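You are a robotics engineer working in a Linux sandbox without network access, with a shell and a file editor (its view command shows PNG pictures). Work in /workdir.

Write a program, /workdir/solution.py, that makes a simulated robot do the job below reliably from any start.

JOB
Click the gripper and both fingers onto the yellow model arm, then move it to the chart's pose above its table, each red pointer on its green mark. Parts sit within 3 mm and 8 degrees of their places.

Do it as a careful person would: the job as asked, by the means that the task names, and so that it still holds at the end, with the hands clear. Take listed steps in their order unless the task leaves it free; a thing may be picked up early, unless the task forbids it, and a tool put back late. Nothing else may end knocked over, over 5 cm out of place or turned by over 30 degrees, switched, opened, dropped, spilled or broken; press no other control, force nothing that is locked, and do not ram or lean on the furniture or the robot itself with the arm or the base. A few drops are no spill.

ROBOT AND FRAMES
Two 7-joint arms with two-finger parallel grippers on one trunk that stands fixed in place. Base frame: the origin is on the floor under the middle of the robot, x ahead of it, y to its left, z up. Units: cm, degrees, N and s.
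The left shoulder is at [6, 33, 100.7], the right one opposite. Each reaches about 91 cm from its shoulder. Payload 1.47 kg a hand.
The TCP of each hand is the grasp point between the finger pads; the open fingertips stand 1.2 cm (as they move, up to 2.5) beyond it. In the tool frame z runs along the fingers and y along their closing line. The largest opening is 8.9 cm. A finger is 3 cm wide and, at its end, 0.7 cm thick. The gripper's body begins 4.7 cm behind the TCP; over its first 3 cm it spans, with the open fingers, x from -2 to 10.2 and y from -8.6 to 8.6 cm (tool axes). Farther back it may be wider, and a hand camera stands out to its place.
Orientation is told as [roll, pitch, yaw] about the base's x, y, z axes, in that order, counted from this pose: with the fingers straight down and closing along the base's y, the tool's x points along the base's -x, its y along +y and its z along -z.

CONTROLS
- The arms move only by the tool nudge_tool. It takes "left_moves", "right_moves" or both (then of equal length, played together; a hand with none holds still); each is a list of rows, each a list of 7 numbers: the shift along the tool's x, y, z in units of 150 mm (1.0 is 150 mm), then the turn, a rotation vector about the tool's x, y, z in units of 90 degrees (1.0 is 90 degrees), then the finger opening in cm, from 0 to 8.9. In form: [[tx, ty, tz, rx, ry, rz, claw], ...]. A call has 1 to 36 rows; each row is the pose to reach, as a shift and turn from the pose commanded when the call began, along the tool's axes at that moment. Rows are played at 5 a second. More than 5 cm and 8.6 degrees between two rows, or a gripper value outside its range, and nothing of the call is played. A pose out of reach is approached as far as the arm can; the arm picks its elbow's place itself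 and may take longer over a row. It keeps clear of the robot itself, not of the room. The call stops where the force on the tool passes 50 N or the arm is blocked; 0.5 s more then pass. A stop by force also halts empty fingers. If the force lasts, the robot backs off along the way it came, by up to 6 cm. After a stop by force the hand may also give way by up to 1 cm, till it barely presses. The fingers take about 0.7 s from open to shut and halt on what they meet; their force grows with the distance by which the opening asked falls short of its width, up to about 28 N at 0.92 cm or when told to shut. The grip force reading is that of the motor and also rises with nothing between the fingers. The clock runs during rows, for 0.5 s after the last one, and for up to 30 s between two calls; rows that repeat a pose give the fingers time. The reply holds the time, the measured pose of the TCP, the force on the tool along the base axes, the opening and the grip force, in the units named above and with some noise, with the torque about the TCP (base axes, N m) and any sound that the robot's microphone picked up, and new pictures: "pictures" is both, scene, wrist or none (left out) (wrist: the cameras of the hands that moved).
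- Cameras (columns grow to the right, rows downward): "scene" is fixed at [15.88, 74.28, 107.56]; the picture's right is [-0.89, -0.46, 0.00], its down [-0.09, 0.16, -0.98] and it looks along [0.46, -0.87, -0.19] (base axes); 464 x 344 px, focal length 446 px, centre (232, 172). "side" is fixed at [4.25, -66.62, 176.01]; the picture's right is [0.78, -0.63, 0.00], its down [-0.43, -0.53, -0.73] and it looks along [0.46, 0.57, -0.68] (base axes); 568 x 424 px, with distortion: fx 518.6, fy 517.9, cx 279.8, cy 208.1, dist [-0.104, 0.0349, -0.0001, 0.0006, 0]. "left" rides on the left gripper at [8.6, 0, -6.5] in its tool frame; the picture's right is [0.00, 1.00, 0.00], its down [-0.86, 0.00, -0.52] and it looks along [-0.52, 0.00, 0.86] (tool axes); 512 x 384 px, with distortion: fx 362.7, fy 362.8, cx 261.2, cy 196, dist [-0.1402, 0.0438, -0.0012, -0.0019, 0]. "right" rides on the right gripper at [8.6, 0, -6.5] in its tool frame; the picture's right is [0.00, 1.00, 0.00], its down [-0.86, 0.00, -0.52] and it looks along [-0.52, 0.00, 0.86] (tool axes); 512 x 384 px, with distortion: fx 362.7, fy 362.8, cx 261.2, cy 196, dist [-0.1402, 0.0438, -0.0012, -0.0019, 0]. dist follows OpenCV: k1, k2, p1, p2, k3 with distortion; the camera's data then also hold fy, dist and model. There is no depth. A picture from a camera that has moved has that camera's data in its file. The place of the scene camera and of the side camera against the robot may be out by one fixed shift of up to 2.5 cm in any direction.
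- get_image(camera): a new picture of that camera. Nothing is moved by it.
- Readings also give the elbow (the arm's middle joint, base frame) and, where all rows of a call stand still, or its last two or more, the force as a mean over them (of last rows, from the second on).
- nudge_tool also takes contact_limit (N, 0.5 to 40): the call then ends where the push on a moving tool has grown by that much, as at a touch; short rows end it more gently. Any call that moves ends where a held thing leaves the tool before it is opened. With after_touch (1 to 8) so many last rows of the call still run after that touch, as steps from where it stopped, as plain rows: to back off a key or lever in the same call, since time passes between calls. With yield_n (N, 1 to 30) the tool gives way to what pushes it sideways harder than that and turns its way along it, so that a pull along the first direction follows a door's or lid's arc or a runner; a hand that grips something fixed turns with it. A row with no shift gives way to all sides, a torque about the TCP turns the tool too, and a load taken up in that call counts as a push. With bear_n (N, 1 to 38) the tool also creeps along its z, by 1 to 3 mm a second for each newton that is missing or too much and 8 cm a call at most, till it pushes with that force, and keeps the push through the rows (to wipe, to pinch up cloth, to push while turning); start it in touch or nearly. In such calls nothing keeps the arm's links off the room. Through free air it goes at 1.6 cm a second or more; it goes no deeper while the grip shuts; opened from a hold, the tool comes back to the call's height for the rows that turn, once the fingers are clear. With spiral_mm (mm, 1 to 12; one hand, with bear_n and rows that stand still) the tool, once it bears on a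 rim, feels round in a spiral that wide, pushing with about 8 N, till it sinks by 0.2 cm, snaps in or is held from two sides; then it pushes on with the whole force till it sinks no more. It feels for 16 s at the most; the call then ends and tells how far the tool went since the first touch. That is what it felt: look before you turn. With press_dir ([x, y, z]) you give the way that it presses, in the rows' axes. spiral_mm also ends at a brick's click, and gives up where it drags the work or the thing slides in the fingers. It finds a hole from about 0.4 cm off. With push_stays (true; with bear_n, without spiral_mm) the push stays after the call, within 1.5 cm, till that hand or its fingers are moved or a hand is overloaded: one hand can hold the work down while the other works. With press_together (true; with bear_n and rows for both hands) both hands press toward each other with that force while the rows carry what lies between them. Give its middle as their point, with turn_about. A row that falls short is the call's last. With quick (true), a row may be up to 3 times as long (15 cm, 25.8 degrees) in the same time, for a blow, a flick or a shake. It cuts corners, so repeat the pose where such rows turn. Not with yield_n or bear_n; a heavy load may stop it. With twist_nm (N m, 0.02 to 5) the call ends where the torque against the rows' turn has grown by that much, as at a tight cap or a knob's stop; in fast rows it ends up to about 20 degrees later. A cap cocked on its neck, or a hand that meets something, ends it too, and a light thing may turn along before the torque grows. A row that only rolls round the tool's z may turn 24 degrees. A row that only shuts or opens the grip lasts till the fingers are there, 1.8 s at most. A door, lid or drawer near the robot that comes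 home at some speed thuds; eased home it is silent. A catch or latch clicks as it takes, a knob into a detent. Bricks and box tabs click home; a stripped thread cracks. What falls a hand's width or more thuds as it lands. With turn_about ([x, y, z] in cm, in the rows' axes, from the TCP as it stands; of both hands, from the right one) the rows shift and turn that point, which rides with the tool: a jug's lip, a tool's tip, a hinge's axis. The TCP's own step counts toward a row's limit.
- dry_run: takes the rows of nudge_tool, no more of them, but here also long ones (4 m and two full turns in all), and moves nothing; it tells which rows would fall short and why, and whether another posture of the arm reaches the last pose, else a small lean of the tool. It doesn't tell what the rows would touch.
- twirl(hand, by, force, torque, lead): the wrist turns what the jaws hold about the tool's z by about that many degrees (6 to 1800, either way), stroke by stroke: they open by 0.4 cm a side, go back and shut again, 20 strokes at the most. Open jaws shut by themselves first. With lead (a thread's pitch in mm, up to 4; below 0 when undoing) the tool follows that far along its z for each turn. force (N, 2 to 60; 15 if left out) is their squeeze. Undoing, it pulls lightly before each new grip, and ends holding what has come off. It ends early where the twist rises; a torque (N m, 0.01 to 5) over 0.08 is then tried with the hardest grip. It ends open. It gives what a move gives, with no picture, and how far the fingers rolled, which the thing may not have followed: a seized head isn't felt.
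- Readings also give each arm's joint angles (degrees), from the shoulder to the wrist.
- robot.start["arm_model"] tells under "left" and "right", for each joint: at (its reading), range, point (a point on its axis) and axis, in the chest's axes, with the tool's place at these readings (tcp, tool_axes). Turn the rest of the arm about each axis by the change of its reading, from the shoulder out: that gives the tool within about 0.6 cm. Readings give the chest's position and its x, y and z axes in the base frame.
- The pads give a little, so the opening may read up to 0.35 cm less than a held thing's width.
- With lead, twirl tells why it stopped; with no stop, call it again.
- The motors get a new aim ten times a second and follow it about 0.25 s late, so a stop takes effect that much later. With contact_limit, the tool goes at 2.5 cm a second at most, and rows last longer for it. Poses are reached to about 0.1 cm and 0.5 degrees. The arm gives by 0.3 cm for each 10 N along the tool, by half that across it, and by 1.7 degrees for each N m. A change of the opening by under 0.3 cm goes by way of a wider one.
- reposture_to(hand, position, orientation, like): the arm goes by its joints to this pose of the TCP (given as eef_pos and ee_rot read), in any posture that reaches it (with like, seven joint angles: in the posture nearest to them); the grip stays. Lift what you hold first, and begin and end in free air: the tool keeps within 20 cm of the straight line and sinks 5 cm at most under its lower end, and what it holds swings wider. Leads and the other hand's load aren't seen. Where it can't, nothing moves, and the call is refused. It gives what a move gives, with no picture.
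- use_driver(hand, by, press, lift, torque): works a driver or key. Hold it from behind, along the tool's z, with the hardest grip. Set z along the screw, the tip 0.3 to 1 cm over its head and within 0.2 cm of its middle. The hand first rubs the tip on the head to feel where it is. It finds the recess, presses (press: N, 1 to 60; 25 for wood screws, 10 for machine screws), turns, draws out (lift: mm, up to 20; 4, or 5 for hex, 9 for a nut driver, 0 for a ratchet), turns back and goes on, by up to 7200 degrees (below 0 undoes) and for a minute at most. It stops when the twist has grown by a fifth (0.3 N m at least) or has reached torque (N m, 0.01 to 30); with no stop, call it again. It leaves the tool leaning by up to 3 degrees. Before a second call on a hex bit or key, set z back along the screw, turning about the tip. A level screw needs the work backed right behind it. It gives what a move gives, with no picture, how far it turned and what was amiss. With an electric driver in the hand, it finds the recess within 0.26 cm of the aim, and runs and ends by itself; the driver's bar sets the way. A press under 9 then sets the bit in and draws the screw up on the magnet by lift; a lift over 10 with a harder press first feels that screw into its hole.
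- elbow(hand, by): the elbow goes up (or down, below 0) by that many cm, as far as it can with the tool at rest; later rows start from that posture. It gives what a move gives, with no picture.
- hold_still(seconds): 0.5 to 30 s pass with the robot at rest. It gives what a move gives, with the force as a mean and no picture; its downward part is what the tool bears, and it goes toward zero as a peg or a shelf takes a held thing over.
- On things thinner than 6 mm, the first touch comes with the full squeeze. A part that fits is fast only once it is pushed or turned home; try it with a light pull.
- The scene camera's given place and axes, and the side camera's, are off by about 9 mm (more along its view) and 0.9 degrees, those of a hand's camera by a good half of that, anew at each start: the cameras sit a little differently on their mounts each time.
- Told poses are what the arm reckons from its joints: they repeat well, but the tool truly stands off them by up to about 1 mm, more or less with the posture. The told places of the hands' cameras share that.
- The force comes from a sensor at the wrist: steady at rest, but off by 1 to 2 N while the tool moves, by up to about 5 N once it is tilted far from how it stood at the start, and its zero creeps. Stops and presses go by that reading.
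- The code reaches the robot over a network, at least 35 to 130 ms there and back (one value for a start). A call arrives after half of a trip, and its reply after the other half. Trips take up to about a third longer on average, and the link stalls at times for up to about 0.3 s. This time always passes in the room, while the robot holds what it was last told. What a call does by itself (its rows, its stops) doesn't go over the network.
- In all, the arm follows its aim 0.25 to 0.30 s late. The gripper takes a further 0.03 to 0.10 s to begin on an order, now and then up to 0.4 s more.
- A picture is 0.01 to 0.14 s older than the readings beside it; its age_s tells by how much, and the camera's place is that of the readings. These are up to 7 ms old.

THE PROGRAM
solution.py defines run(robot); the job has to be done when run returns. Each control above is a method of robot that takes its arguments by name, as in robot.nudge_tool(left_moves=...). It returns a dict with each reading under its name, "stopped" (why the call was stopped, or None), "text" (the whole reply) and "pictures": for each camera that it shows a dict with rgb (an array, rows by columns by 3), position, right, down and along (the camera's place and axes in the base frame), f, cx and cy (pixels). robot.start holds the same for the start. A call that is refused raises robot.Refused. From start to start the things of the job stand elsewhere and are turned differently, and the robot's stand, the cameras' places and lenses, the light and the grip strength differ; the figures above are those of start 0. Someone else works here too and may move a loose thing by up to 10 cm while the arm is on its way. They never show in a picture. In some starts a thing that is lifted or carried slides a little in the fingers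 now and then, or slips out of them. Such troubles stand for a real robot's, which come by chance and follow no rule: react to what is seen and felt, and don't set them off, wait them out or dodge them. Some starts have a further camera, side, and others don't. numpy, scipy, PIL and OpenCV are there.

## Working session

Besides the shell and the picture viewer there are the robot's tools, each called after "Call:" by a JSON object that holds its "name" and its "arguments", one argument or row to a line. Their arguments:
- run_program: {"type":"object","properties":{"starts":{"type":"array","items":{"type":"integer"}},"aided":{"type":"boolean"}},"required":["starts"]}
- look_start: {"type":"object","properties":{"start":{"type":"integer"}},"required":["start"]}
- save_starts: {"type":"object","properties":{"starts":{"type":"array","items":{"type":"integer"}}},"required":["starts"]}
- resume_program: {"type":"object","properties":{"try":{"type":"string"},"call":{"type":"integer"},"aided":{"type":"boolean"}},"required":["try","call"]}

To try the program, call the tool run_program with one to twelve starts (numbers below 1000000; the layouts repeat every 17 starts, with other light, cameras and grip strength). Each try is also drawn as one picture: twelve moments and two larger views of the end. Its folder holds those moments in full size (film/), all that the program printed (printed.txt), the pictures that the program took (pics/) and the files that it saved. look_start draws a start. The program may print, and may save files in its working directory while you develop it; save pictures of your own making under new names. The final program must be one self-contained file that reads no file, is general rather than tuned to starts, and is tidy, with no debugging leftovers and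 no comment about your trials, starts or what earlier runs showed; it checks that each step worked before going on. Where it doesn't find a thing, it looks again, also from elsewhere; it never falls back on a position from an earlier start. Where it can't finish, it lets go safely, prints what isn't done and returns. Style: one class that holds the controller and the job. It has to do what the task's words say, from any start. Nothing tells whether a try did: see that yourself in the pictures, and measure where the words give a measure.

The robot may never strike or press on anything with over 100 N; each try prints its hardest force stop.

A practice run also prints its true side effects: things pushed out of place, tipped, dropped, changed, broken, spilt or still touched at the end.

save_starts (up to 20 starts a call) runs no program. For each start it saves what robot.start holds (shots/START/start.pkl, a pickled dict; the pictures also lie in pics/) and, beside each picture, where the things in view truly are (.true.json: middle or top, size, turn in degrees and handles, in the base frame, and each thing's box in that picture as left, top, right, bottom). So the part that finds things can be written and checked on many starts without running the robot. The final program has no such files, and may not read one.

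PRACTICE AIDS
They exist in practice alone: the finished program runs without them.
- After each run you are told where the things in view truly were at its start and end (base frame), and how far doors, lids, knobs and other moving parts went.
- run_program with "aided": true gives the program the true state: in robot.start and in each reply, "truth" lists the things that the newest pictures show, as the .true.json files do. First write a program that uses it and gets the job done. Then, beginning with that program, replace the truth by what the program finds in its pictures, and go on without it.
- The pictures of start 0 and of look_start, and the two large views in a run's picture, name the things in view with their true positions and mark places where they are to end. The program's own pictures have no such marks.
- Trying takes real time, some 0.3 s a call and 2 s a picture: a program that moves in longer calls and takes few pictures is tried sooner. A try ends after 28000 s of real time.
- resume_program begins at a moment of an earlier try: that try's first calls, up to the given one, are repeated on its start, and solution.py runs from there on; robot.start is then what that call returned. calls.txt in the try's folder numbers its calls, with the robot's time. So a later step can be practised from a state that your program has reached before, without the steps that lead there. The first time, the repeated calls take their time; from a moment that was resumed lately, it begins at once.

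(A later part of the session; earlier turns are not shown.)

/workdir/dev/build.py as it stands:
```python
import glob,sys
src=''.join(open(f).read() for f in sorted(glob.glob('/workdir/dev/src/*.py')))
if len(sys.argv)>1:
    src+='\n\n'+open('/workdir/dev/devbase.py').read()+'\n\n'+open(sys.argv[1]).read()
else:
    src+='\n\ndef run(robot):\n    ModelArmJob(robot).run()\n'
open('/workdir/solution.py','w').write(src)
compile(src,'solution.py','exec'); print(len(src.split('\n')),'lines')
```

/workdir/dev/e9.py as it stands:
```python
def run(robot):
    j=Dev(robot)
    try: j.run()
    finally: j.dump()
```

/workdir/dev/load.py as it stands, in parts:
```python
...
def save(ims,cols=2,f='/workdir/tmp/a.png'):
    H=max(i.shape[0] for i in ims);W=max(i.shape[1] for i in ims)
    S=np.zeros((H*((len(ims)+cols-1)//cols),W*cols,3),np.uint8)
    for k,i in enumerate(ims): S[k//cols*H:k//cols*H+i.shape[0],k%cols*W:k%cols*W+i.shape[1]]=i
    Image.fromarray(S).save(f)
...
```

Call:
{"name": "run_program", "arguments": {
  "starts": [84,85,86,87,88,89,90,91,92,93,94,95]
}}

```text
start 84: the program ran to its end; ended at 406 s after 281 calls; force stops 0; side effects: none; picture: runs/034_start84/film.png
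truly, at the start (base frame, cm): model gripper middle [47.8, -20.4, 75.2], turned 22.0 degrees; model finger middle [58.6, 0.2, 76.9], turned -96.0 degrees; model finger middle [57.9, 24.2, 74.6], turned -61.0 degrees; model forearm middle [59.1, 15.6, 92.2], turned to 120.0 degrees (shut 0.0, open 120.0); model arm flange middle [60.5, 9.7, 98.5], turned to 0.0 degrees (shut -30.0, open 150.0); model arm wrist middle [60.5, 9.7, 96.2], turned to -60.0 degrees (shut -90.0, open 120.0); model arm boom middle [58.1, 13.9, 86.3], turned to -60.0 degrees (shut -60.0, open 60.0); parts block middle [49.8, 24.2, 74.9], turned -82.0 degrees; model arm turret middle [61.8, 10.4, 81.9], turned to 30.0 degrees (shut -120.0, open 120.0); red hose plug middle [41.4, 45.3, 74.7], turned -7.0 degrees; black hose plug middle [52.2, 46.3, 74.7], turned -7.0 degrees
truly, at the end (base frame, cm): model gripper middle [51.5, -4.8, 89.2], turned 149.0 degrees; model finger middle [52.6, -5.5, 86.8], turned -30.0 degrees; model finger middle [50.4, -4.2, 86.8], turned -121.0 degrees; red hose plug middle [41.4, 45.3, 74.7], turned -7.0 degrees; blue hose plug middle [45.0, 56.8, 74.7], turned -7.0 degrees
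truly, parts that move: model forearm turns from 0 (shut) to 120 (open) degrees: 120 at the start, 60.4 to 120 on the way, 60.4 at the end; model arm flange turns from -30 (shut) to 150 (open) degrees: 0 at the start, -0.1 to 90 on the way, 90 at the end; model arm wrist turns from -90 (shut) to 120 (open) degrees: -60 at the start, -60.4 to 89.5 on the way, 89.5 at the end; model arm boom turns from -60 (shut) to 60 (open) degrees: -60 at the start, -60 to 29.8 on the way, 29.8 at the end; model arm turret turns from -120 (shut) to 120 (open) degrees: 30 at the start, -30.2 to 30 on the way, -30.2 at the end
Done: parts mounted, all pointers on their marks.

start 85: the program ran to its end; ended at 755 s after 519 calls; force stops 0; side effects: none; picture: runs/034_start85/film.png
truly, at the start (base frame, cm): model gripper middle [45.7, -7.4, 75.2], turned -105.0 degrees; model finger middle [75.9, 25.9, 75.9], turned -60.0 degrees; model finger middle [48.7, 8.4, 75.9], turned 123.0 degrees; model arm flange middle [65.5, 4.7, 98.5], turned to 0.0 degrees (shut -30.0, open 150.0); model arm wrist middle [65.5, 4.7, 96.2], turned to -60.0 degrees (shut -90.0, open 120.0); model forearm middle [64.1, 10.6, 92.2], turned to 120.0 degrees (shut 0.0, open 120.0); model arm boom middle [63.1, 8.9, 86.3], turned to -60.0 degrees (shut -60.0, open 60.0); model arm turret middle [66.8, 5.4, 81.9], turned to 30.0 degrees (shut -120.0, open 120.0); blue hose plug middle [50.0, 51.8, 74.7], turned -7.0 degrees; yellow hose plug middle [53.6, 47.8, 74.7], turned -7.0 degrees; red hose plug middle [46.4, 40.3, 74.7], turned -7.0 degrees; model arm chart middle [84.5, -14.8, 87.3], turned -101.0 degrees; green hose plug middle [60.8, 50.8, 74.7], turned -7.0 degrees
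truly, at the end (base frame, cm): model gripper middle [56.6, -9.9, 89.3], turned -31.0 degrees; model finger middle [55.5, -9.2, 86.9], turned 59.0 degrees; model finger middle [57.7, -10.5, 86.9], turned 149.0 degrees
truly, parts that move: model arm flange turns from -30 (shut) to 150 (open) degrees: 0 at the start, -0.1 to 90 on the way, 90 at the end; model arm wrist turns from -90 (shut) to 120 (open) degrees: -60 at the start, -60 to 90.5 on the way, 90.5 at the end; model forearm turns from 0 (shut) to 120 (open) degrees: 120 at the start, 59.8 to 120 on the way, 59.8 at the end; model arm boom turns from -60 (shut) to 60 (open) degrees: -60 at the start, -60 to 30.1 on the way, 29.9 at the end; model arm turret turns from -120 (shut) to 120 (open) degrees: 30 at the start, -29.9 to 30.1 on the way, -29.8 at the end
Done: parts mounted, all pointers on their marks.

start 86: the program ran to its end; ended at 292 s after 185 calls; force stops 0; side effects: none; picture: runs/034_start86/film.png
truly, at the start (base frame, cm): model gripper middle [29.0, -4.3, 75.2], turned -146.0 degrees; model finger middle [25.6, 8.9, 75.9], turned -30.0 degrees; model finger middle [37.4, 8.9, 76.9], turned 103.0 degrees; model arm flange middle [45.5, 19.7, 98.5], turned to 0.0 degrees (shut -30.0, open 150.0); model forearm middle [44.1, 25.6, 92.2], turned to 120.0 degrees (shut 0.0, open 120.0); model arm wrist middle [45.5, 19.7, 96.2], turned to -60.0 degrees (shut -90.0, open 120.0); model arm boom middle [43.1, 23.9, 86.3], turned to -60.0 degrees (shut -60.0, open 60.0); model arm turret middle [46.8, 20.4, 81.9], turned to 30.0 degrees (shut -120.0, open 120.0); model arm chart middle [70.1, -4.8, 87.3], turned -99.0 degrees; parts block middle [37.7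, 35.0, 74.9], turned -90.0 degrees; black hose plug middle [37.2, 56.3, 74.7], turned -7.0 degrees; red hose plug middle [26.4, 55.3, 74.7], turned -7.0 degrees; yellow hose plug middle [33.6, 62.8, 74.7], turned -7.0 degrees
truly, at the end (base frame, cm): model gripper middle [36.6, 5.1, 89.2], turned -30.0 degrees; model finger middle [35.4, 5.8, 86.9], turned -30.0 degrees; model finger middle [37.7, 4.5, 86.9], turned 150.0 degrees; red hose plug middle [26.4, 55.3, 74.7], turned -7.0 degrees; black hose plug middle [37.2, 56.3, 74.7], turned -7.0 degrees; yellow hose plug middle [33.6, 62.8, 74.7], turned -7.0 degrees; blue hose plug middle [30.0, 66.8, 74.7], turned -7.0 degrees; parts block middle [37.7, 35.0, 74.9], turned -90.0 degrees; green hose plug middle [40.8, 65.8, 74.7], turned -7.0 degrees
truly, parts that move: model arm flange turns from -30 (shut) to 150 (open) degrees: 0 at the start, -0.1 to 90 on the way, 90 at the end; model forearm turns from 0 (shut) to 120 (open) degrees: 120 at the start, 60.3 to 120 on the way, 60.3 at the end; model arm wrist turns from -90 (shut) to 120 (open) degrees: -60 at the start, -60.4 to 89.9 on the way, 89.9 at the end; model arm boom turns from -60 (shut) to 60 (open) degrees: -60 at the start, -60 to 29.8 on the way, 29.8 at the end; model arm turret turns from -120 (shut) to 120 (open) degrees: 30 at the start, -29.9 to 30 on the way, -29.9 at the end
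Done: parts mounted, all pointers on their marks.

start 87: the program ran to its end; ended at 248 s after 166 calls; force stops 0; side effects: none; picture: runs/034_start87/film.png
truly, at the start (base frame, cm): model gripper middle [47.1, -7.7, 75.2], turned -74.0 degrees; model finger middle [58.5, -5.4, 76.9], turned -58.0 degrees; model finger middle [48.9, -13.1, 75.9], turned -95.0 degrees; model forearm middle [64.1, 0.6, 92.2], turned to 120.0 degrees (shut 0.0, open 120.0); model arm flange middle [65.5, -5.3, 98.5], turned to 0.0 degrees (shut -30.0, open 150.0); model arm wrist middle [65.5, -5.3, 96.2], turned to -60.0 degrees (shut -90.0, open 120.0); model arm boom middle [63.1, -1.1, 86.3], turned to -60.0 degrees (shut -60.0, open 60.0); parts block middle [57.7, 10.0, 74.9], turned -90.0 degrees; red hose plug middle [46.4, 30.3, 74.7], turned -7.0 degrees; black hose plug middle [57.2, 31.3, 74.7], turned -7.0 degrees; model arm turret middle [66.8, -4.6, 81.9], turned to 30.0 degrees (shut -120.0, open 120.0); yellow hose plug middle [53.6, 37.8, 74.7], turned -7.0 degrees; blue hose plug middle [50.0, 41.8, 74.7], turned -7.0 degrees; green hose plug middle [60.8, 40.8, 74.7], turned -7.0 degrees
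truly, at the end (base frame, cm): model gripper middle [56.5, -19.9, 89.3], turned -30.0 degrees; model finger middle [57.7, -20.5, 86.9], turned 60.0 degrees; model finger middle [55.4, -19.2, 86.9], turned 59.0 degrees
truly, parts that move: model forearm turns from 0 (shut) to 120 (open) degrees: 120 at the start, 60 to 120 on the way, 60 at the end; model arm flange turns from -30 (shut) to 150 (open) degrees: 0 at the start, -0.1 to 90 on the way, 90 at the end; model arm wrist turns from -90 (shut) to 120 (open) degrees: -60 at the start, -60.2 to 89.9 on the way, 89.8 at the end; model arm boom turns from -60 (shut) to 60 (open) degrees: -60 at the start, -60 to 29.8 on the way, 29.8 at the end; model arm turret turns from -120 (shut) to 120 (open) degrees: 30 at the start, -30 to 30 on the way, -30 at the end
Done: parts mounted, all pointers on their marks.

start 88: the program ran to its end; ended at 267 s after 169 calls; force stops 0; side effects: none; picture: runs/034_start88/film.png
truly, at the start (base frame, cm): model gripper middle [50.4, -16.1, 75.2], turned 95.0 degrees; model finger middle [39.9, -0.8, 75.9], turned 6.0 degrees; model finger middle [54.1, 12.9, 76.9], turned 150.0 degrees; model arm flange middle [55.5, 19.7, 98.5], turned to 0.0 degrees (shut -30.0, open 150.0); model arm wrist middle [55.5, 19.7, 96.2], turned to -60.0 degrees (shut -90.0, open 120.0); model forearm middle [54.1, 25.6, 92.2], turned to 120.0 degrees (shut 0.0, open 120.0); model arm boom middle [53.1, 23.9, 86.3], turned to -60.0 degrees (shut -60.0, open 60.0); model arm turret middle [56.8, 20.4, 81.9], turned to 30.0 degrees (shut -120.0, open 120.0); parts block middle [47.7, 35.0, 74.9], turned -90.0 degrees
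truly, at the end (base frame, cm): model gripper middle [46.7, 5.1, 89.2], turned 150.0 degrees; model finger middle [45.5, 5.8, 86.8], turned 151.0 degrees; model finger middle [47.8, 4.5, 86.8], turned 150.0 degrees; red hose plug middle [36.4, 55.3, 74.7], turned -7.0 degrees; blue hose plug middle [40.0, 66.8, 74.7], turned -7.0 degrees
truly, parts that move: model arm flange turns from -30 (shut) to 150 (open) degrees: 0 at the start, -0.2 to 90.1 on the way, 90 at the end; model arm wrist turns from -90 (shut) to 120 (open) degrees: -60 at the start, -60.1 to 89.8 on the way, 89.8 at the end; model forearm turns from 0 (shut) to 120 (open) degrees: 120 at the start, 60.6 to 120 on the way, 60.6 at the end; model arm boom turns from -60 (shut) to 60 (open) degrees: -60 at the start, -60 to 29.7 on the way, 29.7 at the end; model arm turret turns from -120 (shut) to 120 (open) degrees: 30 at the start, -29.7 to 30 on the way, -29.7 at the end
Done: parts mounted, all pointers on their marks.

start 89: the program ran to its end; ended at 240 s after 160 calls; force stops 0; side effects: none; picture: runs/034_start89/film.png
truly, at the start (base frame, cm): model gripper middle [51.7, -20.5, 75.2], turned 115.0 degrees; model finger middle [39.9, 4.7, 76.9], turned -179.0 degrees; model finger middle [49.9, 20.1, 75.9], turned 55.0 degrees; model arm flange middle [45.5, 9.7, 98.5], turned to 0.0 degrees (shut -30.0, open 150.0); model arm wrist middle [45.5, 9.7, 96.2], turned to -60.0 degrees (shut -90.0, open 120.0); model forearm middle [44.1, 15.6, 92.2], turned to 120.0 degrees (shut 0.0, open 120.0); model arm boom middle [43.1, 13.9, 86.3], turned to -60.0 degrees (shut -60.0, open 60.0); model arm turret middle [46.8, 10.4, 81.9], turned to 30.0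 degrees (shut -120.0, open 120.0); parts block middle [37.7, 25.0, 74.9], turned -90.0 degrees; model arm chart middle [69.8, -17.1, 87.3], turned -87.0 degrees; black hose plug middle [37.2, 46.3, 74.7], turned -7.0 degrees; red hose plug middle [26.4, 45.3, 74.7], turned -7.0 degrees
truly, at the end (base frame, cm): model gripper middle [36.6, -5.0, 89.1], turned 151.0 degrees; model finger middle [37.8, -5.6, 86.8], turned 60.0 degrees; model finger middle [35.5, -4.3, 86.8], turned -29.0 degrees; red hose plug middle [26.4, 45.3, 74.7], turned -7.0 degrees; blue hose plug middle [30.0, 56.8, 74.7], turned -7.0 degrees; yellow hose plug middle [33.6, 52.8, 74.7], turned -7.0 degrees; black hose plug middle [37.2, 46.3, 74.7], turned -7.0 degrees; green hose plug middle [40.8, 55.8, 74.7], turned -7.0 degrees
truly, parts that move: model arm flange turns from -30 (shut) to 150 (open) degrees: 0 at the start, -0.1 to 90 on the way, 90 at the end; model arm wrist turns from -90 (shut) to 120 (open) degrees: -60 at the start, -60.2 to 89.4 on the way, 89.3 at the end; model forearm turns from 0 (shut) to 120 (open) degrees: 120 at the start, 60.5 to 120 on the way, 60.5 at the end; model arm boom turns from -60 (shut) to 60 (open) degrees: -60 at the start, -60 to 30 on the way, 30 at the end; model arm turret turns from -120 (shut) to 120 (open) degrees: 30 at the start, -29.8 to 30 on the way, -29.6 at the end
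Done: parts mounted, all pointers on their marks.

start 90: the program ran to its end; ended at 237 s after 154 calls; force stops 0; side effects: none; picture: runs/034_start90/film.png
truly, at the start (base frame, cm): model gripper middle [42.8, -3.5, 75.2], turned -10.0 degrees; model finger middle [43.5, 2.6, 75.9], turned 106.0 degrees; model finger middle [45.3, 17.6, 75.9], turned 139.0 degrees; model arm flange middle [60.5, -0.3, 98.5], turned to 0.0 degrees (shut -30.0, open 150.0); model arm wrist middle [60.5, -0.3, 96.2], turned to -60.0 degrees (shut -90.0, open 120.0); model forearm middle [59.1, 5.6, 92.2], turned to 120.0 degrees (shut 0.0, open 120.0); model arm boom middle [58.1, 3.9, 86.3], turned to -60.0 degrees (shut -60.0, open 60.0); model arm turret middle [61.8, 0.4, 81.9], turned to 30.0 degrees (shut -120.0, open 120.0); red hose plug middle [41.4, 35.3, 74.7], turned -7.0 degrees; parts block middle [52.7, 15.0, 74.9], turned -90.0 degrees; black hose plug middle [52.2, 36.3, 74.7], turned -7.0 degrees; yellow hose plug middle [48.6, 42.8, 74.7], turned -7.0 degrees; blue hose plug middle [45.0, 46.8, 74.7], turned -7.0 degrees; green hose plug middle [55.8, 45.8, 74.7], turned -7.0 degrees
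truly, at the end (base frame, cm): model gripper middle [51.6, -14.9, 89.2], turned -31.0 degrees; model finger middle [52.7, -15.6, 86.9], turned 59.0 degrees; model finger middle [50.5, -14.2, 86.9], turned -31.0 degrees; blue hose plug middle [45.0, 46.8, 74.7], turned -7.0 degrees
truly, parts that move: model arm flange turns from -30 (shut) to 150 (open) degrees: 0 at the start, 0 to 90 on the way, 90 at the end; model arm wrist turns from -90 (shut) to 120 (open) degrees: -60 at the start, -60.1 to 89.6 on the way, 89.6 at the end; model forearm turns from 0 (shut) to 120 (open) degrees: 120 at the start, 60.2 to 120 on the way, 60.2 at the end; model arm boom turns from -60 (shut) to 60 (open) degrees: -60 at the start, -60 to 29.8 on the way, 29.8 at the end; model arm turret turns from -120 (shut) to 120 (open) degrees: 30 at the start, -29.8 to 30 on the way, -29.8 at the end
Done: parts mounted, all pointers on their marks.

start 91: the program ran to its end; ended at 234 s after 158 calls; force stops 0; side effects: none; picture: runs/034_start91/film.png
truly, at the start (base frame, cm): model gripper middle [35.5, 2.7, 75.2], turned -94.0 degrees; model finger middle [38.0, 9.2, 75.9], turned -27.0 degrees; model finger middle [56.0, -2.5, 76.9], turned 153.0 degrees; model forearm middle [54.1, 10.6, 92.2], turned to 120.0 degrees (shut 0.0, open 120.0); model arm flange middle [55.5, 4.7, 98.5], turned to 0.0 degrees (shut -30.0, open 150.0); model arm wrist middle [55.5, 4.7, 96.2], turned to -60.0 degrees (shut -90.0, open 120.0); model arm boom middle [53.1, 8.9, 86.3], turned to -60.0 degrees (shut -60.0, open 60.0); parts block middle [47.7, 20.0, 74.9], turned -90.0 degrees; model arm turret middle [56.8, 5.4, 81.9], turned to 30.0 degrees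 (shut -120.0, open 120.0); red hose plug middle [36.4, 40.3, 74.7], turned -7.0 degrees; black hose plug middle [47.2, 41.3, 74.7], turned -7.0 degrees; yellow hose plug middle [43.6, 47.8, 74.7], turned -7.0 degrees; model arm chart middle [75.8, -20.8, 87.3], turned -104.0 degrees; blue hose plug middle [40.0, 51.8, 74.7], turned -7.0 degrees; green hose plug middle [50.8, 50.8, 74.7], turned -7.0 degrees
truly, at the end (base frame, cm): model gripper middle [46.6, -10.0, 89.2], turned -29.0 degrees; model finger middle [45.4, -9.3, 86.8], turned -118.0 degrees; model finger middle [47.7, -10.6, 86.8], turned 152.0 degrees; blue hose plug middle [40.0, 51.8, 74.7], turned -7.0 degrees; red hose plug middle [36.4, 40.3, 74.7], turned -7.0 degrees; yellow hose plug middle [43.6, 47.8, 74.7], turned -7.0 degrees
truly, parts that move: model forearm turns from 0 (shut) to 120 (open) degrees: 120 at the start, 60 to 120 on the way, 60 at the end; model arm flange turns from -30 (shut) to 150 (open) degrees: 0 at the start, 0 to 90.4 on the way, 90 at the end; model arm wrist turns from -90 (shut) to 120 (open) degrees: -60 at the start, -60.3 to 89.7 on the way, 89.7 at the end; model arm boom turns from -60 (shut) to 60 (open) degrees: -60 at the start, -60 to 30.5 on the way, 30.3 at the end; model arm turret turns from -120 (shut) to 120 (open) degrees: 30 at the start, -29.7 to 30 on the way, -29.7 at the end
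Done: parts mounted, all pointers on their marks.

start 92: the program ran to its end; ended at 247 s after 166 calls; force stops 0; side effects: none; picture: runs/034_start92/film.png
truly, at the start (base frame, cm): model gripper middle [36.4, -31.2, 75.2], turned 81.0 degrees; model finger middle [40.3, 4.9, 75.9], turned -71.0 degrees; model finger middle [37.9, -21.4, 75.9], turned -179.0 degrees; model arm flange middle [55.5, -5.3, 98.5], turned to 0.0 degrees (shut -30.0, open 150.0); model arm wrist middle [55.5, -5.3, 96.2], turned to -60.0 degrees (shut -90.0, open 120.0); model forearm middle [54.1, 0.6, 92.2], turned to 120.0 degrees (shut 0.0, open 120.0); model arm boom middle [53.1, -1.1, 86.3], turned to -60.0 degrees (shut -60.0, open 60.0); model arm turret middle [56.8, -4.6, 81.9], turned to 30.0 degrees (shut -120.0, open 120.0); parts block middle [47.7, 10.0, 74.9], turned -90.0 degrees; black hose plug middle [47.2, 31.3, 74.7], turned -7.0 degrees; model arm chart middle [80.5, -21.2, 87.3], turned -94.0 degrees
truly, at the end (base frame, cm): model gripper middle [46.6, -19.9, 89.2], turned 150.0 degrees; model finger middle [47.7, -20.6, 86.9], turned -29.0 degrees; model finger middle [45.4, -19.3, 86.9], turned 151.0 degrees; model arm wrist middle [46.6, -19.9, 93.2], turned to 89.5 degrees (shut -90.0, open 120.0)
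truly, parts that move: model arm flange turns from -30 (shut) to 150 (open) degrees: 0 at the start, -0.1 to 90.1 on the way, 90 at the end; model arm wrist turns from -90 (shut) to 120 (open) degrees: -60 at the start, -60.3 to 89.5 on the way, 89.5 at the end; model forearm turns from 0 (shut) to 120 (open) degrees: 120 at the start, 60.1 to 120 on the way, 60.1 at the end; model arm boom turns from -60 (shut) to 60 (open) degrees: -60 at the start, -60 to 30 on the way, 30 at the end; model arm turret turns from -120 (shut) to 120 (open) degrees: 30 at the start, -29.8 to 30 on the way, -29.8 at the end
Done: parts mounted, all pointers on their marks.

start 93: the program ran to its end; ended at 234 s after 161 calls; force stops 0; side effects: none; picture: runs/034_start93/film.png
truly, at the start (base frame, cm): model gripper middle [48.1, -24.6, 75.2], turned 83.0 degrees; model finger middle [56.1, 3.4, 76.9], turned 36.0 degrees; model finger middle [60.2, 7.4, 76.9], turned 8.0 degrees; model arm flange middle [65.5, 9.7, 98.5], turned to 0.0 degrees (shut -30.0, open 150.0); model arm wrist middle [65.5, 9.7, 96.2], turned to -60.0 degrees (shut -90.0, open 120.0); model forearm middle [64.1, 15.6, 92.2], turned to 120.0 degrees (shut 0.0, open 120.0); model arm boom middle [63.1, 13.9, 86.3], turned to -60.0 degrees (shut -60.0, open 60.0); model arm turret middle [66.8, 10.4, 81.9], turned to 30.0 degrees (shut -120.0, open 120.0); parts block middle [57.7, 25.0, 74.9], turned -90.0 degrees; red hose plug middle [46.4, 45.3, 74.7], turned -7.0 degrees
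truly, at the end (base frame, cm): model gripper middle [56.6, -4.9, 89.1], turned 150.0 degrees; model finger middle [57.7, -5.5, 86.7], turned -120.0 degrees; model finger middle [55.4, -4.2, 86.7], turned -31.0 degrees
truly, parts that move: model arm flange turns from -30 (shut) to 150 (open) degrees: 0 at the start, -0.1 to 90 on the way, 90 at the end; model arm wrist turns from -90 (shut) to 120 (open) degrees: -60 at the start, -60.3 to 89.2 on the way, 89.2 at the end; model forearm turns from 0 (shut) to 120 (open) degrees: 120 at the start, 60.9 to 120 on the way, 60.9 at the end; model arm boom turns from -60 (shut) to 60 (open) degrees: -60 at the start, -60 to 29.9 on the way, 29.9 at the end; model arm turret turns from -120 (shut) to 120 (open) degrees: 30 at the start, -29.9 to 30 on the way, -29.9 at the end
Done: parts mounted, all pointers on their marks.

start 94: the program ran to its end; ended at 250 s after 158 calls; force stops 0; side effects: none; picture: runs/034_start94/film.png
truly, at the start (base frame, cm): model gripper middle [52.9, -41.5, 75.2], turned 10.0 degrees; model finger middle [47.5, 0.2, 75.9], turned -32.0 degrees; model finger middle [42.7, -18.1, 75.9], turned 21.0 degrees; model forearm middle [64.1, 0.6, 92.2], turned to 120.0 degrees (shut 0.0, open 120.0); model arm flange middle [65.5, -5.3, 98.5], turned to 0.0 degrees (shut -30.0, open 150.0); model arm wrist middle [65.5, -5.3, 96.2], turned to -60.0 degrees (shut -90.0, open 120.0); model arm boom middle [63.1, -1.1, 86.3], turned to -60.0 degrees (shut -60.0, open 60.0); parts block middle [57.7, 10.0, 74.9], turned -90.0 degrees; model arm turret middle [66.8, -4.6, 81.9], turned to 30.0 degrees (shut -120.0, open 120.0); red hose plug middle [46.4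, 30.3, 74.7], turned -7.0 degrees; black hose plug middle [57.2, 31.3, 74.7], turned -7.0 degrees; model arm chart middle [83.1, -31.9, 87.3], turned -105.0 degrees; yellow hose plug middle [53.6, 37.8, 74.7], turned -7.0 degrees; blue hose plug middle [50.0, 41.8, 74.7], turned -7.0 degrees
truly, at the end (base frame, cm): model gripper middle [56.6, -19.9, 89.1], turned 150.0 degrees; model finger middle [57.7, -20.6, 86.8], turned -30.0 degrees; model finger middle [55.4, -19.3, 86.8], turned -119.0 degrees
truly, parts that move: model forearm turns from 0 (shut) to 120 (open) degrees: 120 at the start, 60.3 to 120 on the way, 60.3 at the end; model arm flange turns from -30 (shut) to 150 (open) degrees: 0 at the start, 0 to 90.3 on the way, 90 at the end; model arm wrist turns from -90 (shut) to 120 (open) degrees: -60 at the start, -60.4 to 89.6 on the way, 89.5 at the end; model arm boom turns from -60 (shut) to 60 (open) degrees: -60 at the start, -60 to 30.2 on the way, 30.2 at the end; model arm turret turns from -120 (shut) to 120 (open) degrees: 30 at the start, -29.8 to 30 on the way, -29.8 at the end
Done: parts mounted, all pointers on their marks.

start 95: the program ran to its end; ended at 259 s after 161 calls; force stops 0; side effects: none; picture: runs/034_start95/film.png
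truly, at the start (base frame, cm): model gripper middle [67.0, -12.9, 75.2], turned -5.0 degrees; model finger middle [63.4, 18.4, 75.9], turned 60.0 degrees; model finger middle [52.3, 5.7, 76.9], turned 146.0 degrees; model arm flange middle [60.5, 9.7, 98.5], turned to 0.0 degrees (shut -30.0, open 150.0); model arm wrist middle [60.5, 9.7, 96.2], turned to -60.0 degrees (shut -90.0, open 120.0); model forearm middle [59.1, 15.6, 92.2], turned to 120.0 degrees (shut 0.0, open 120.0); model arm boom middle [58.1, 13.9, 86.3], turned to -60.0 degrees (shut -60.0, open 60.0); model arm turret middle [61.8, 10.4, 81.9], turned to 30.0 degrees (shut -120.0, open 120.0); model arm chart middle [83.9, -11.2, 87.3], turned -93.0 degrees; parts block middle [52.7, 25.0, 74.9], turned -90.0 degrees
truly, at the end (base frame, cm): model gripper middle [51.5, -4.9, 89.2], turned -31.0 degrees; model finger middle [52.7, -5.6, 86.8], turned 149.0 degrees; model finger middle [50.4, -4.2, 86.8], turned 149.0 degrees
truly, parts that move: model arm flange turns from -30 (shut) to 150 (open) degrees: 0 at the start, 0 to 90 on the way, 90 at the end; model arm wrist turns from -90 (shut) to 120 (open) degrees: -60 at the start, -60.1 to 89.2 on the way, 89.1 at the end; model forearm turns from 0 (shut) to 120 (open) degrees: 120 at the start, 60.5 to 120 on the way, 60.5 at the end; model arm boom turns from -60 (shut) to 60 (open) degrees: -60 at the start, -60 to 29.9 on the way, 29.9 at the end; model arm turret turns from -120 (shut) to 120 (open) degrees: 30 at the start, -30 to 30 on the way, -29.9 at the end
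Done: parts mounted, all pointers on their marks.
```

View /workdir/runs/034_start85/film.png

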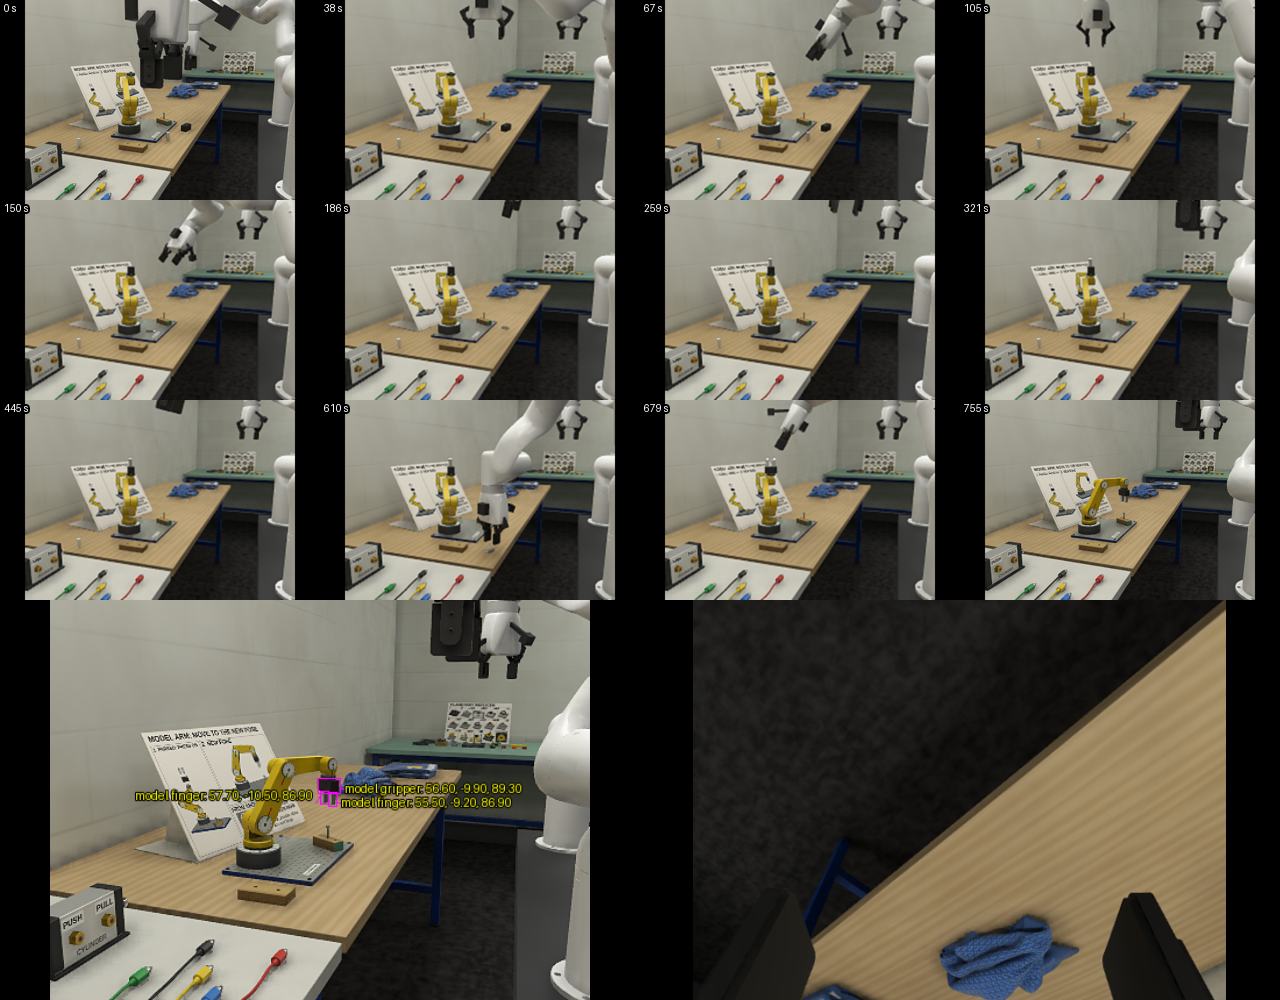

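```bash
cd /workdir; cat > tmp/sheet.py <<'EOF'
import glob,sys
from PIL import Image, ImageDraw
run,a,b,out=sys.argv[1],int(sys.argv[2]),int(sys.argv[3]),sys.argv[4]
fs=[f for f in sorted(glob.glob(f'runs/{run}/pics/*.png')) if not f.split('/')[-1].startswith('000')]
print(len(fs))
fs=fs[a:b]
W,H=200,150; C=8
im=Image.new('RGB',(W*C,H*((len(fs)+C-1)//C)))
for i,f in enumerate(fs):
    p=Image.open(f).convert('RGB').resize((W,H),Image.LANCZOS); ImageDraw.Draw(p).text((4,4),f.split('/')[-1][:-4],fill='red'); im.paste(p,(i%C*W,i//C*H))
im.save(out)
EOF
python3 tmp/sheet.py 034_start85 10 200 tmp/s85.png; python3 tmp/sheet.py 034_start84 10 200 tmp/s84.png
```

```text
103
48
```

View /workdir/tmp/s85.png

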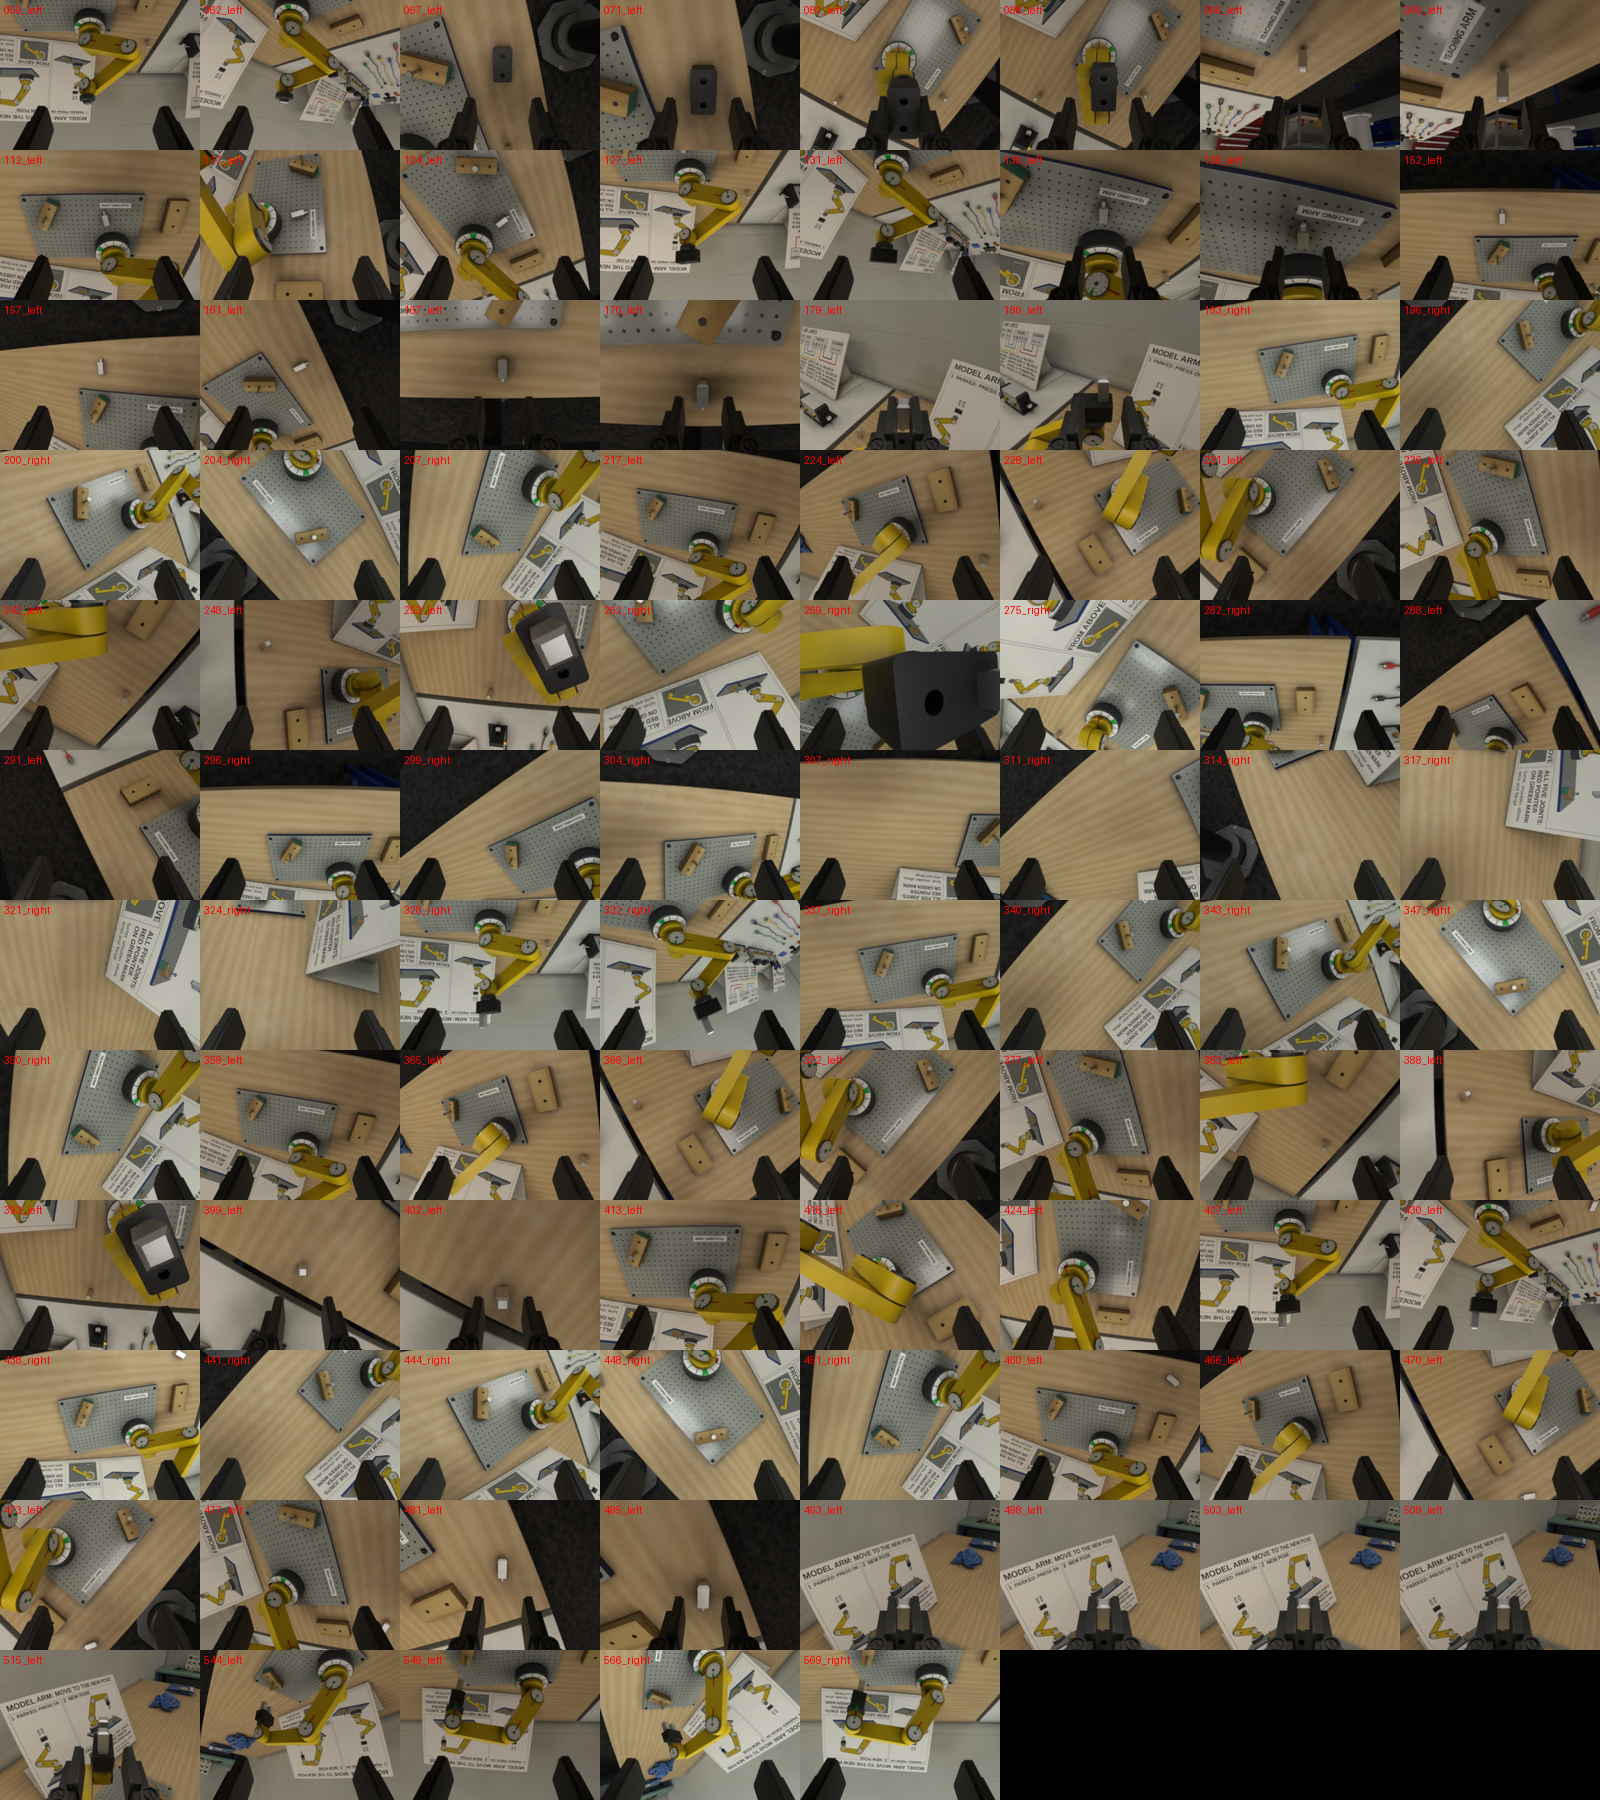

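```bash
cd /workdir/dev; python3 build.py e9.py; cat load.py | head -40
```

```text
1909 lines
import glob,os,pickle,sys
_d=os.path.dirname(os.path.abspath(__file__))
_src=''.join(open(f).read() for f in sorted(glob.glob(_d+'/src/[a-y]_*.py')))
open('/workdir/tmp/_all.py','w').write(_src)
exec(compile(_src,'/workdir/tmp/_all.py','exec'))
from PIL import Image
R0=np.diag([-1.,1.,-1.])
def toolpose(d,h): return frame(d[h+'_eef_pos'],Rotation.from_euler('xyz',d[h+'_ee_rot'],degrees=True).as_matrix()@R0)
def oldview(f):
    d=pickle.load(open(f,'rb')); h=list(d['pictures'])[0]
    return make_view(d['pictures'][h],h,toolpose(d['last'],h),d['last'][h+'_width'])
def startview(s,h):
    d=pickle.load(open(f'/workdir/shots/{s}/start.pkl','rb'))
    return make_view(d['pictures'][h],h,toolpose(d,h),d[h+'_width'])
def big(view,k=3,gain=1): return cv2.resize(np.clip(view.rgb*gain,0,255).astype(np.uint8),None,fx=k,fy=k,interpolation=cv2.INTER_CUBIC)
def dots(im,px,k=3,col=(255,0,0),r=1):
    for p in px: cv2.circle(im,tuple(int(v) for v in np.round((p+0.5)*k-0.5)),r,col,-1) if r else im.__setitem__((int(np.clip(round((p[1]+.5)*k-.5),0,im.shape[0]-1)),int(np.clip(round((p[0]+.5)*k-.5),0,im.shape[1]-1))),col)
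def wire(im,view,solids,k=3,col=(255,0,0),occ=None,r=0):
    for s in solids:
        p,n=outline(s,0.1); P=[apply(s.pose,p+Z*s.half[2]*e) for e in(-1,1)]
        P=np.concatenate(P); P=P[~hidden(view.pose[:3,3],P,occ or solids,0.15)]
        px=project(view,P); dots(im,px[in_picture(view,px)],k,col,r)
def save(ims,cols=2,f='/workdir/tmp/a.png'):
    H=max(i.shape[0] for i in ims);W=max(i.shape[1] for i in ims)
    S=np.zeros((H*((len(ims)+cols-1)//cols),W*cols,3),np.uint8)
    for k,i in enumerate(ims): S[k//cols*H:k//cols*H+i.shape[0],k%cols*W:k%cols*W+i.shape[1]]=i
    Image.fromarray(S).save(f)
def loaddump(d):
    D=pickle.load(open(d+'/dump.pkl','rb')); vs=[]
    for v in D['views']:
        v=SimpleNamespace(**v); v.rgb=v.rgb.astype(np.float32); v.log=np.log(v.rgb+8); v.pose=v.told@D['mounts'][v.hand]; vs.append(v)
    D['views']=vs; return SimpleNamespace(**D)
np.set_printoptions(precision=2,suppress=True,linewidth=200)
def rd(s): return sorted(glob.glob(f'/workdir/runs/009_start{s}')+glob.glob(f'/workdir/runs/01[01]_start{s}'))[0]
def trueP(D): return np.array([[t['pivot'] for v in D.views for t in v.truth if t['name']=='model arm boom'][0][:2]+[75.]][0])
def draw(im,view,solids,k=3,col=(255,0,0),occ=(),sp=0.12,r=0):
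    p,_=contours(solids,view.pose[:3,3],sp); p=p[~hidden(view.pose[:3,3],p,list(solids)+list(occ),0.1)]
    px=project(view,p); dots(im,px[in_picture(view,px)],k,col,r)
def around(im,view,pt,w,h=None,k=3):
    h=h or w; c=((project(view,np.array(pt,float))+.5)*k).astype(int)
```

Call:
{"name": "run_program", "arguments": {
  "starts": [85,84],
  "aided": true
}}

```text
start 85: the program ran to its end; ended at 646 s after 441 calls; force stops 0; side effects: none; picture: runs/035_start85/film.png
truly, at the start (base frame, cm): model gripper middle [45.7, -7.4, 75.2], turned -105.0 degrees; model finger middle [75.9, 25.9, 75.9], turned -60.0 degrees; model finger middle [48.7, 8.4, 75.9], turned 123.0 degrees; model arm flange middle [65.5, 4.7, 98.5], turned to 0.0 degrees (shut -30.0, open 150.0); model arm wrist middle [65.5, 4.7, 96.2], turned to -60.0 degrees (shut -90.0, open 120.0); model forearm middle [64.1, 10.6, 92.2], turned to 120.0 degrees (shut 0.0, open 120.0); model arm boom middle [63.1, 8.9, 86.3], turned to -60.0 degrees (shut -60.0, open 60.0); model arm turret middle [66.8, 5.4, 81.9], turned to 30.0 degrees (shut -120.0, open 120.0); blue hose plug middle [50.0, 51.8, 74.7], turned -7.0 degrees; yellow hose plug middle [53.6, 47.8, 74.7], turned -7.0 degrees; red hose plug middle [46.4, 40.3, 74.7], turned -7.0 degrees; model arm chart middle [84.5, -14.8, 87.3], turned -101.0 degrees; green hose plug middle [60.8, 50.8, 74.7], turned -7.0 degrees
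truly, at the end (base frame, cm): model gripper middle [56.5, -9.9, 89.2], turned -31.0 degrees; model finger middle [55.4, -9.2, 86.9], turned 148.0 degrees; model finger middle [57.6, -10.6, 86.9], turned 59.0 degrees
truly, parts that move: model arm flange turns from -30 (shut) to 150 (open) degrees: 0 at the start, 0 to 90 on the way, 90 at the end; model arm wrist turns from -90 (shut) to 120 (open) degrees: -60 at the start, -61 to 89.5 on the way, 89.5 at the end; model forearm turns from 0 (shut) to 120 (open) degrees: 120 at the start, 60.2 to 120 on the way, 60.2 at the end; model arm boom turns from -60 (shut) to 60 (open) degrees: -60 at the start, -60 to 29.8 on the way, 29.8 at the end; model arm turret turns from -120 (shut) to 120 (open) degrees: 30 at the start, -30.1 to 30 on the way, -30.1 at the end
Done: parts mounted, all pointers on their marks.
real 352 s, robot 308 s; calls 441, pics 86

start 84: the program ran to its end; ended at 288 s after 192 calls; force stops 0; side effects: none; picture: runs/035_start84/film.png
truly, at the start (base frame, cm): model gripper middle [47.8, -20.4, 75.2], turned 22.0 degrees; model finger middle [58.6, 0.2, 76.9], turned -96.0 degrees; model finger middle [57.9, 24.2, 74.6], turned -61.0 degrees; model forearm middle [59.1, 15.6, 92.2], turned to 120.0 degrees (shut 0.0, open 120.0); model arm flange middle [60.5, 9.7, 98.5], turned to 0.0 degrees (shut -30.0, open 150.0); model arm wrist middle [60.5, 9.7, 96.2], turned to -60.0 degrees (shut -90.0, open 120.0); model arm boom middle [58.1, 13.9, 86.3], turned to -60.0 degrees (shut -60.0, open 60.0); parts block middle [49.8, 24.2, 74.9], turned -82.0 degrees; model arm turret middle [61.8, 10.4, 81.9], turned to 30.0 degrees (shut -120.0, open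 120.0); red hose plug middle [41.4, 45.3, 74.7], turned -7.0 degrees; black hose plug middle [52.2, 46.3, 74.7], turned -7.0 degrees
truly, at the end (base frame, cm): model gripper middle [51.6, -4.9, 89.1], turned 151.0 degrees; model finger middle [52.7, -5.5, 86.8], turned -29.0 degrees; model finger middle [50.4, -4.2, 86.8], turned 61.0 degrees; red hose plug middle [41.4, 45.3, 74.7], turned -7.0 degrees; blue hose plug middle [45.0, 56.8, 74.7], turned -7.0 degrees
truly, parts that move: model forearm turns from 0 (shut) to 120 (open) degrees: 120 at the start, 60.9 to 120 on the way, 60.9 at the end; model arm flange turns from -30 (shut) to 150 (open) degrees: 0 at the start, 0 to 90.5 on the way, 90 at the end; model arm wrist turns from -90 (shut) to 120 (open) degrees: -60 at the start, -60.3 to 89.1 on the way, 89.1 at the end; model arm boom turns from -60 (shut) to 60 (open) degrees: -60 at the start, -60 to 29.7 on the way, 29.7 at the end; model arm turret turns from -120 (shut) to 120 (open) degrees: 30 at the start, -29.9 to 30 on the way, -29.9 at the end
Done: parts mounted, all pointers on their marks.
real 170 s, robot 146 s; calls 192, pics 31
```

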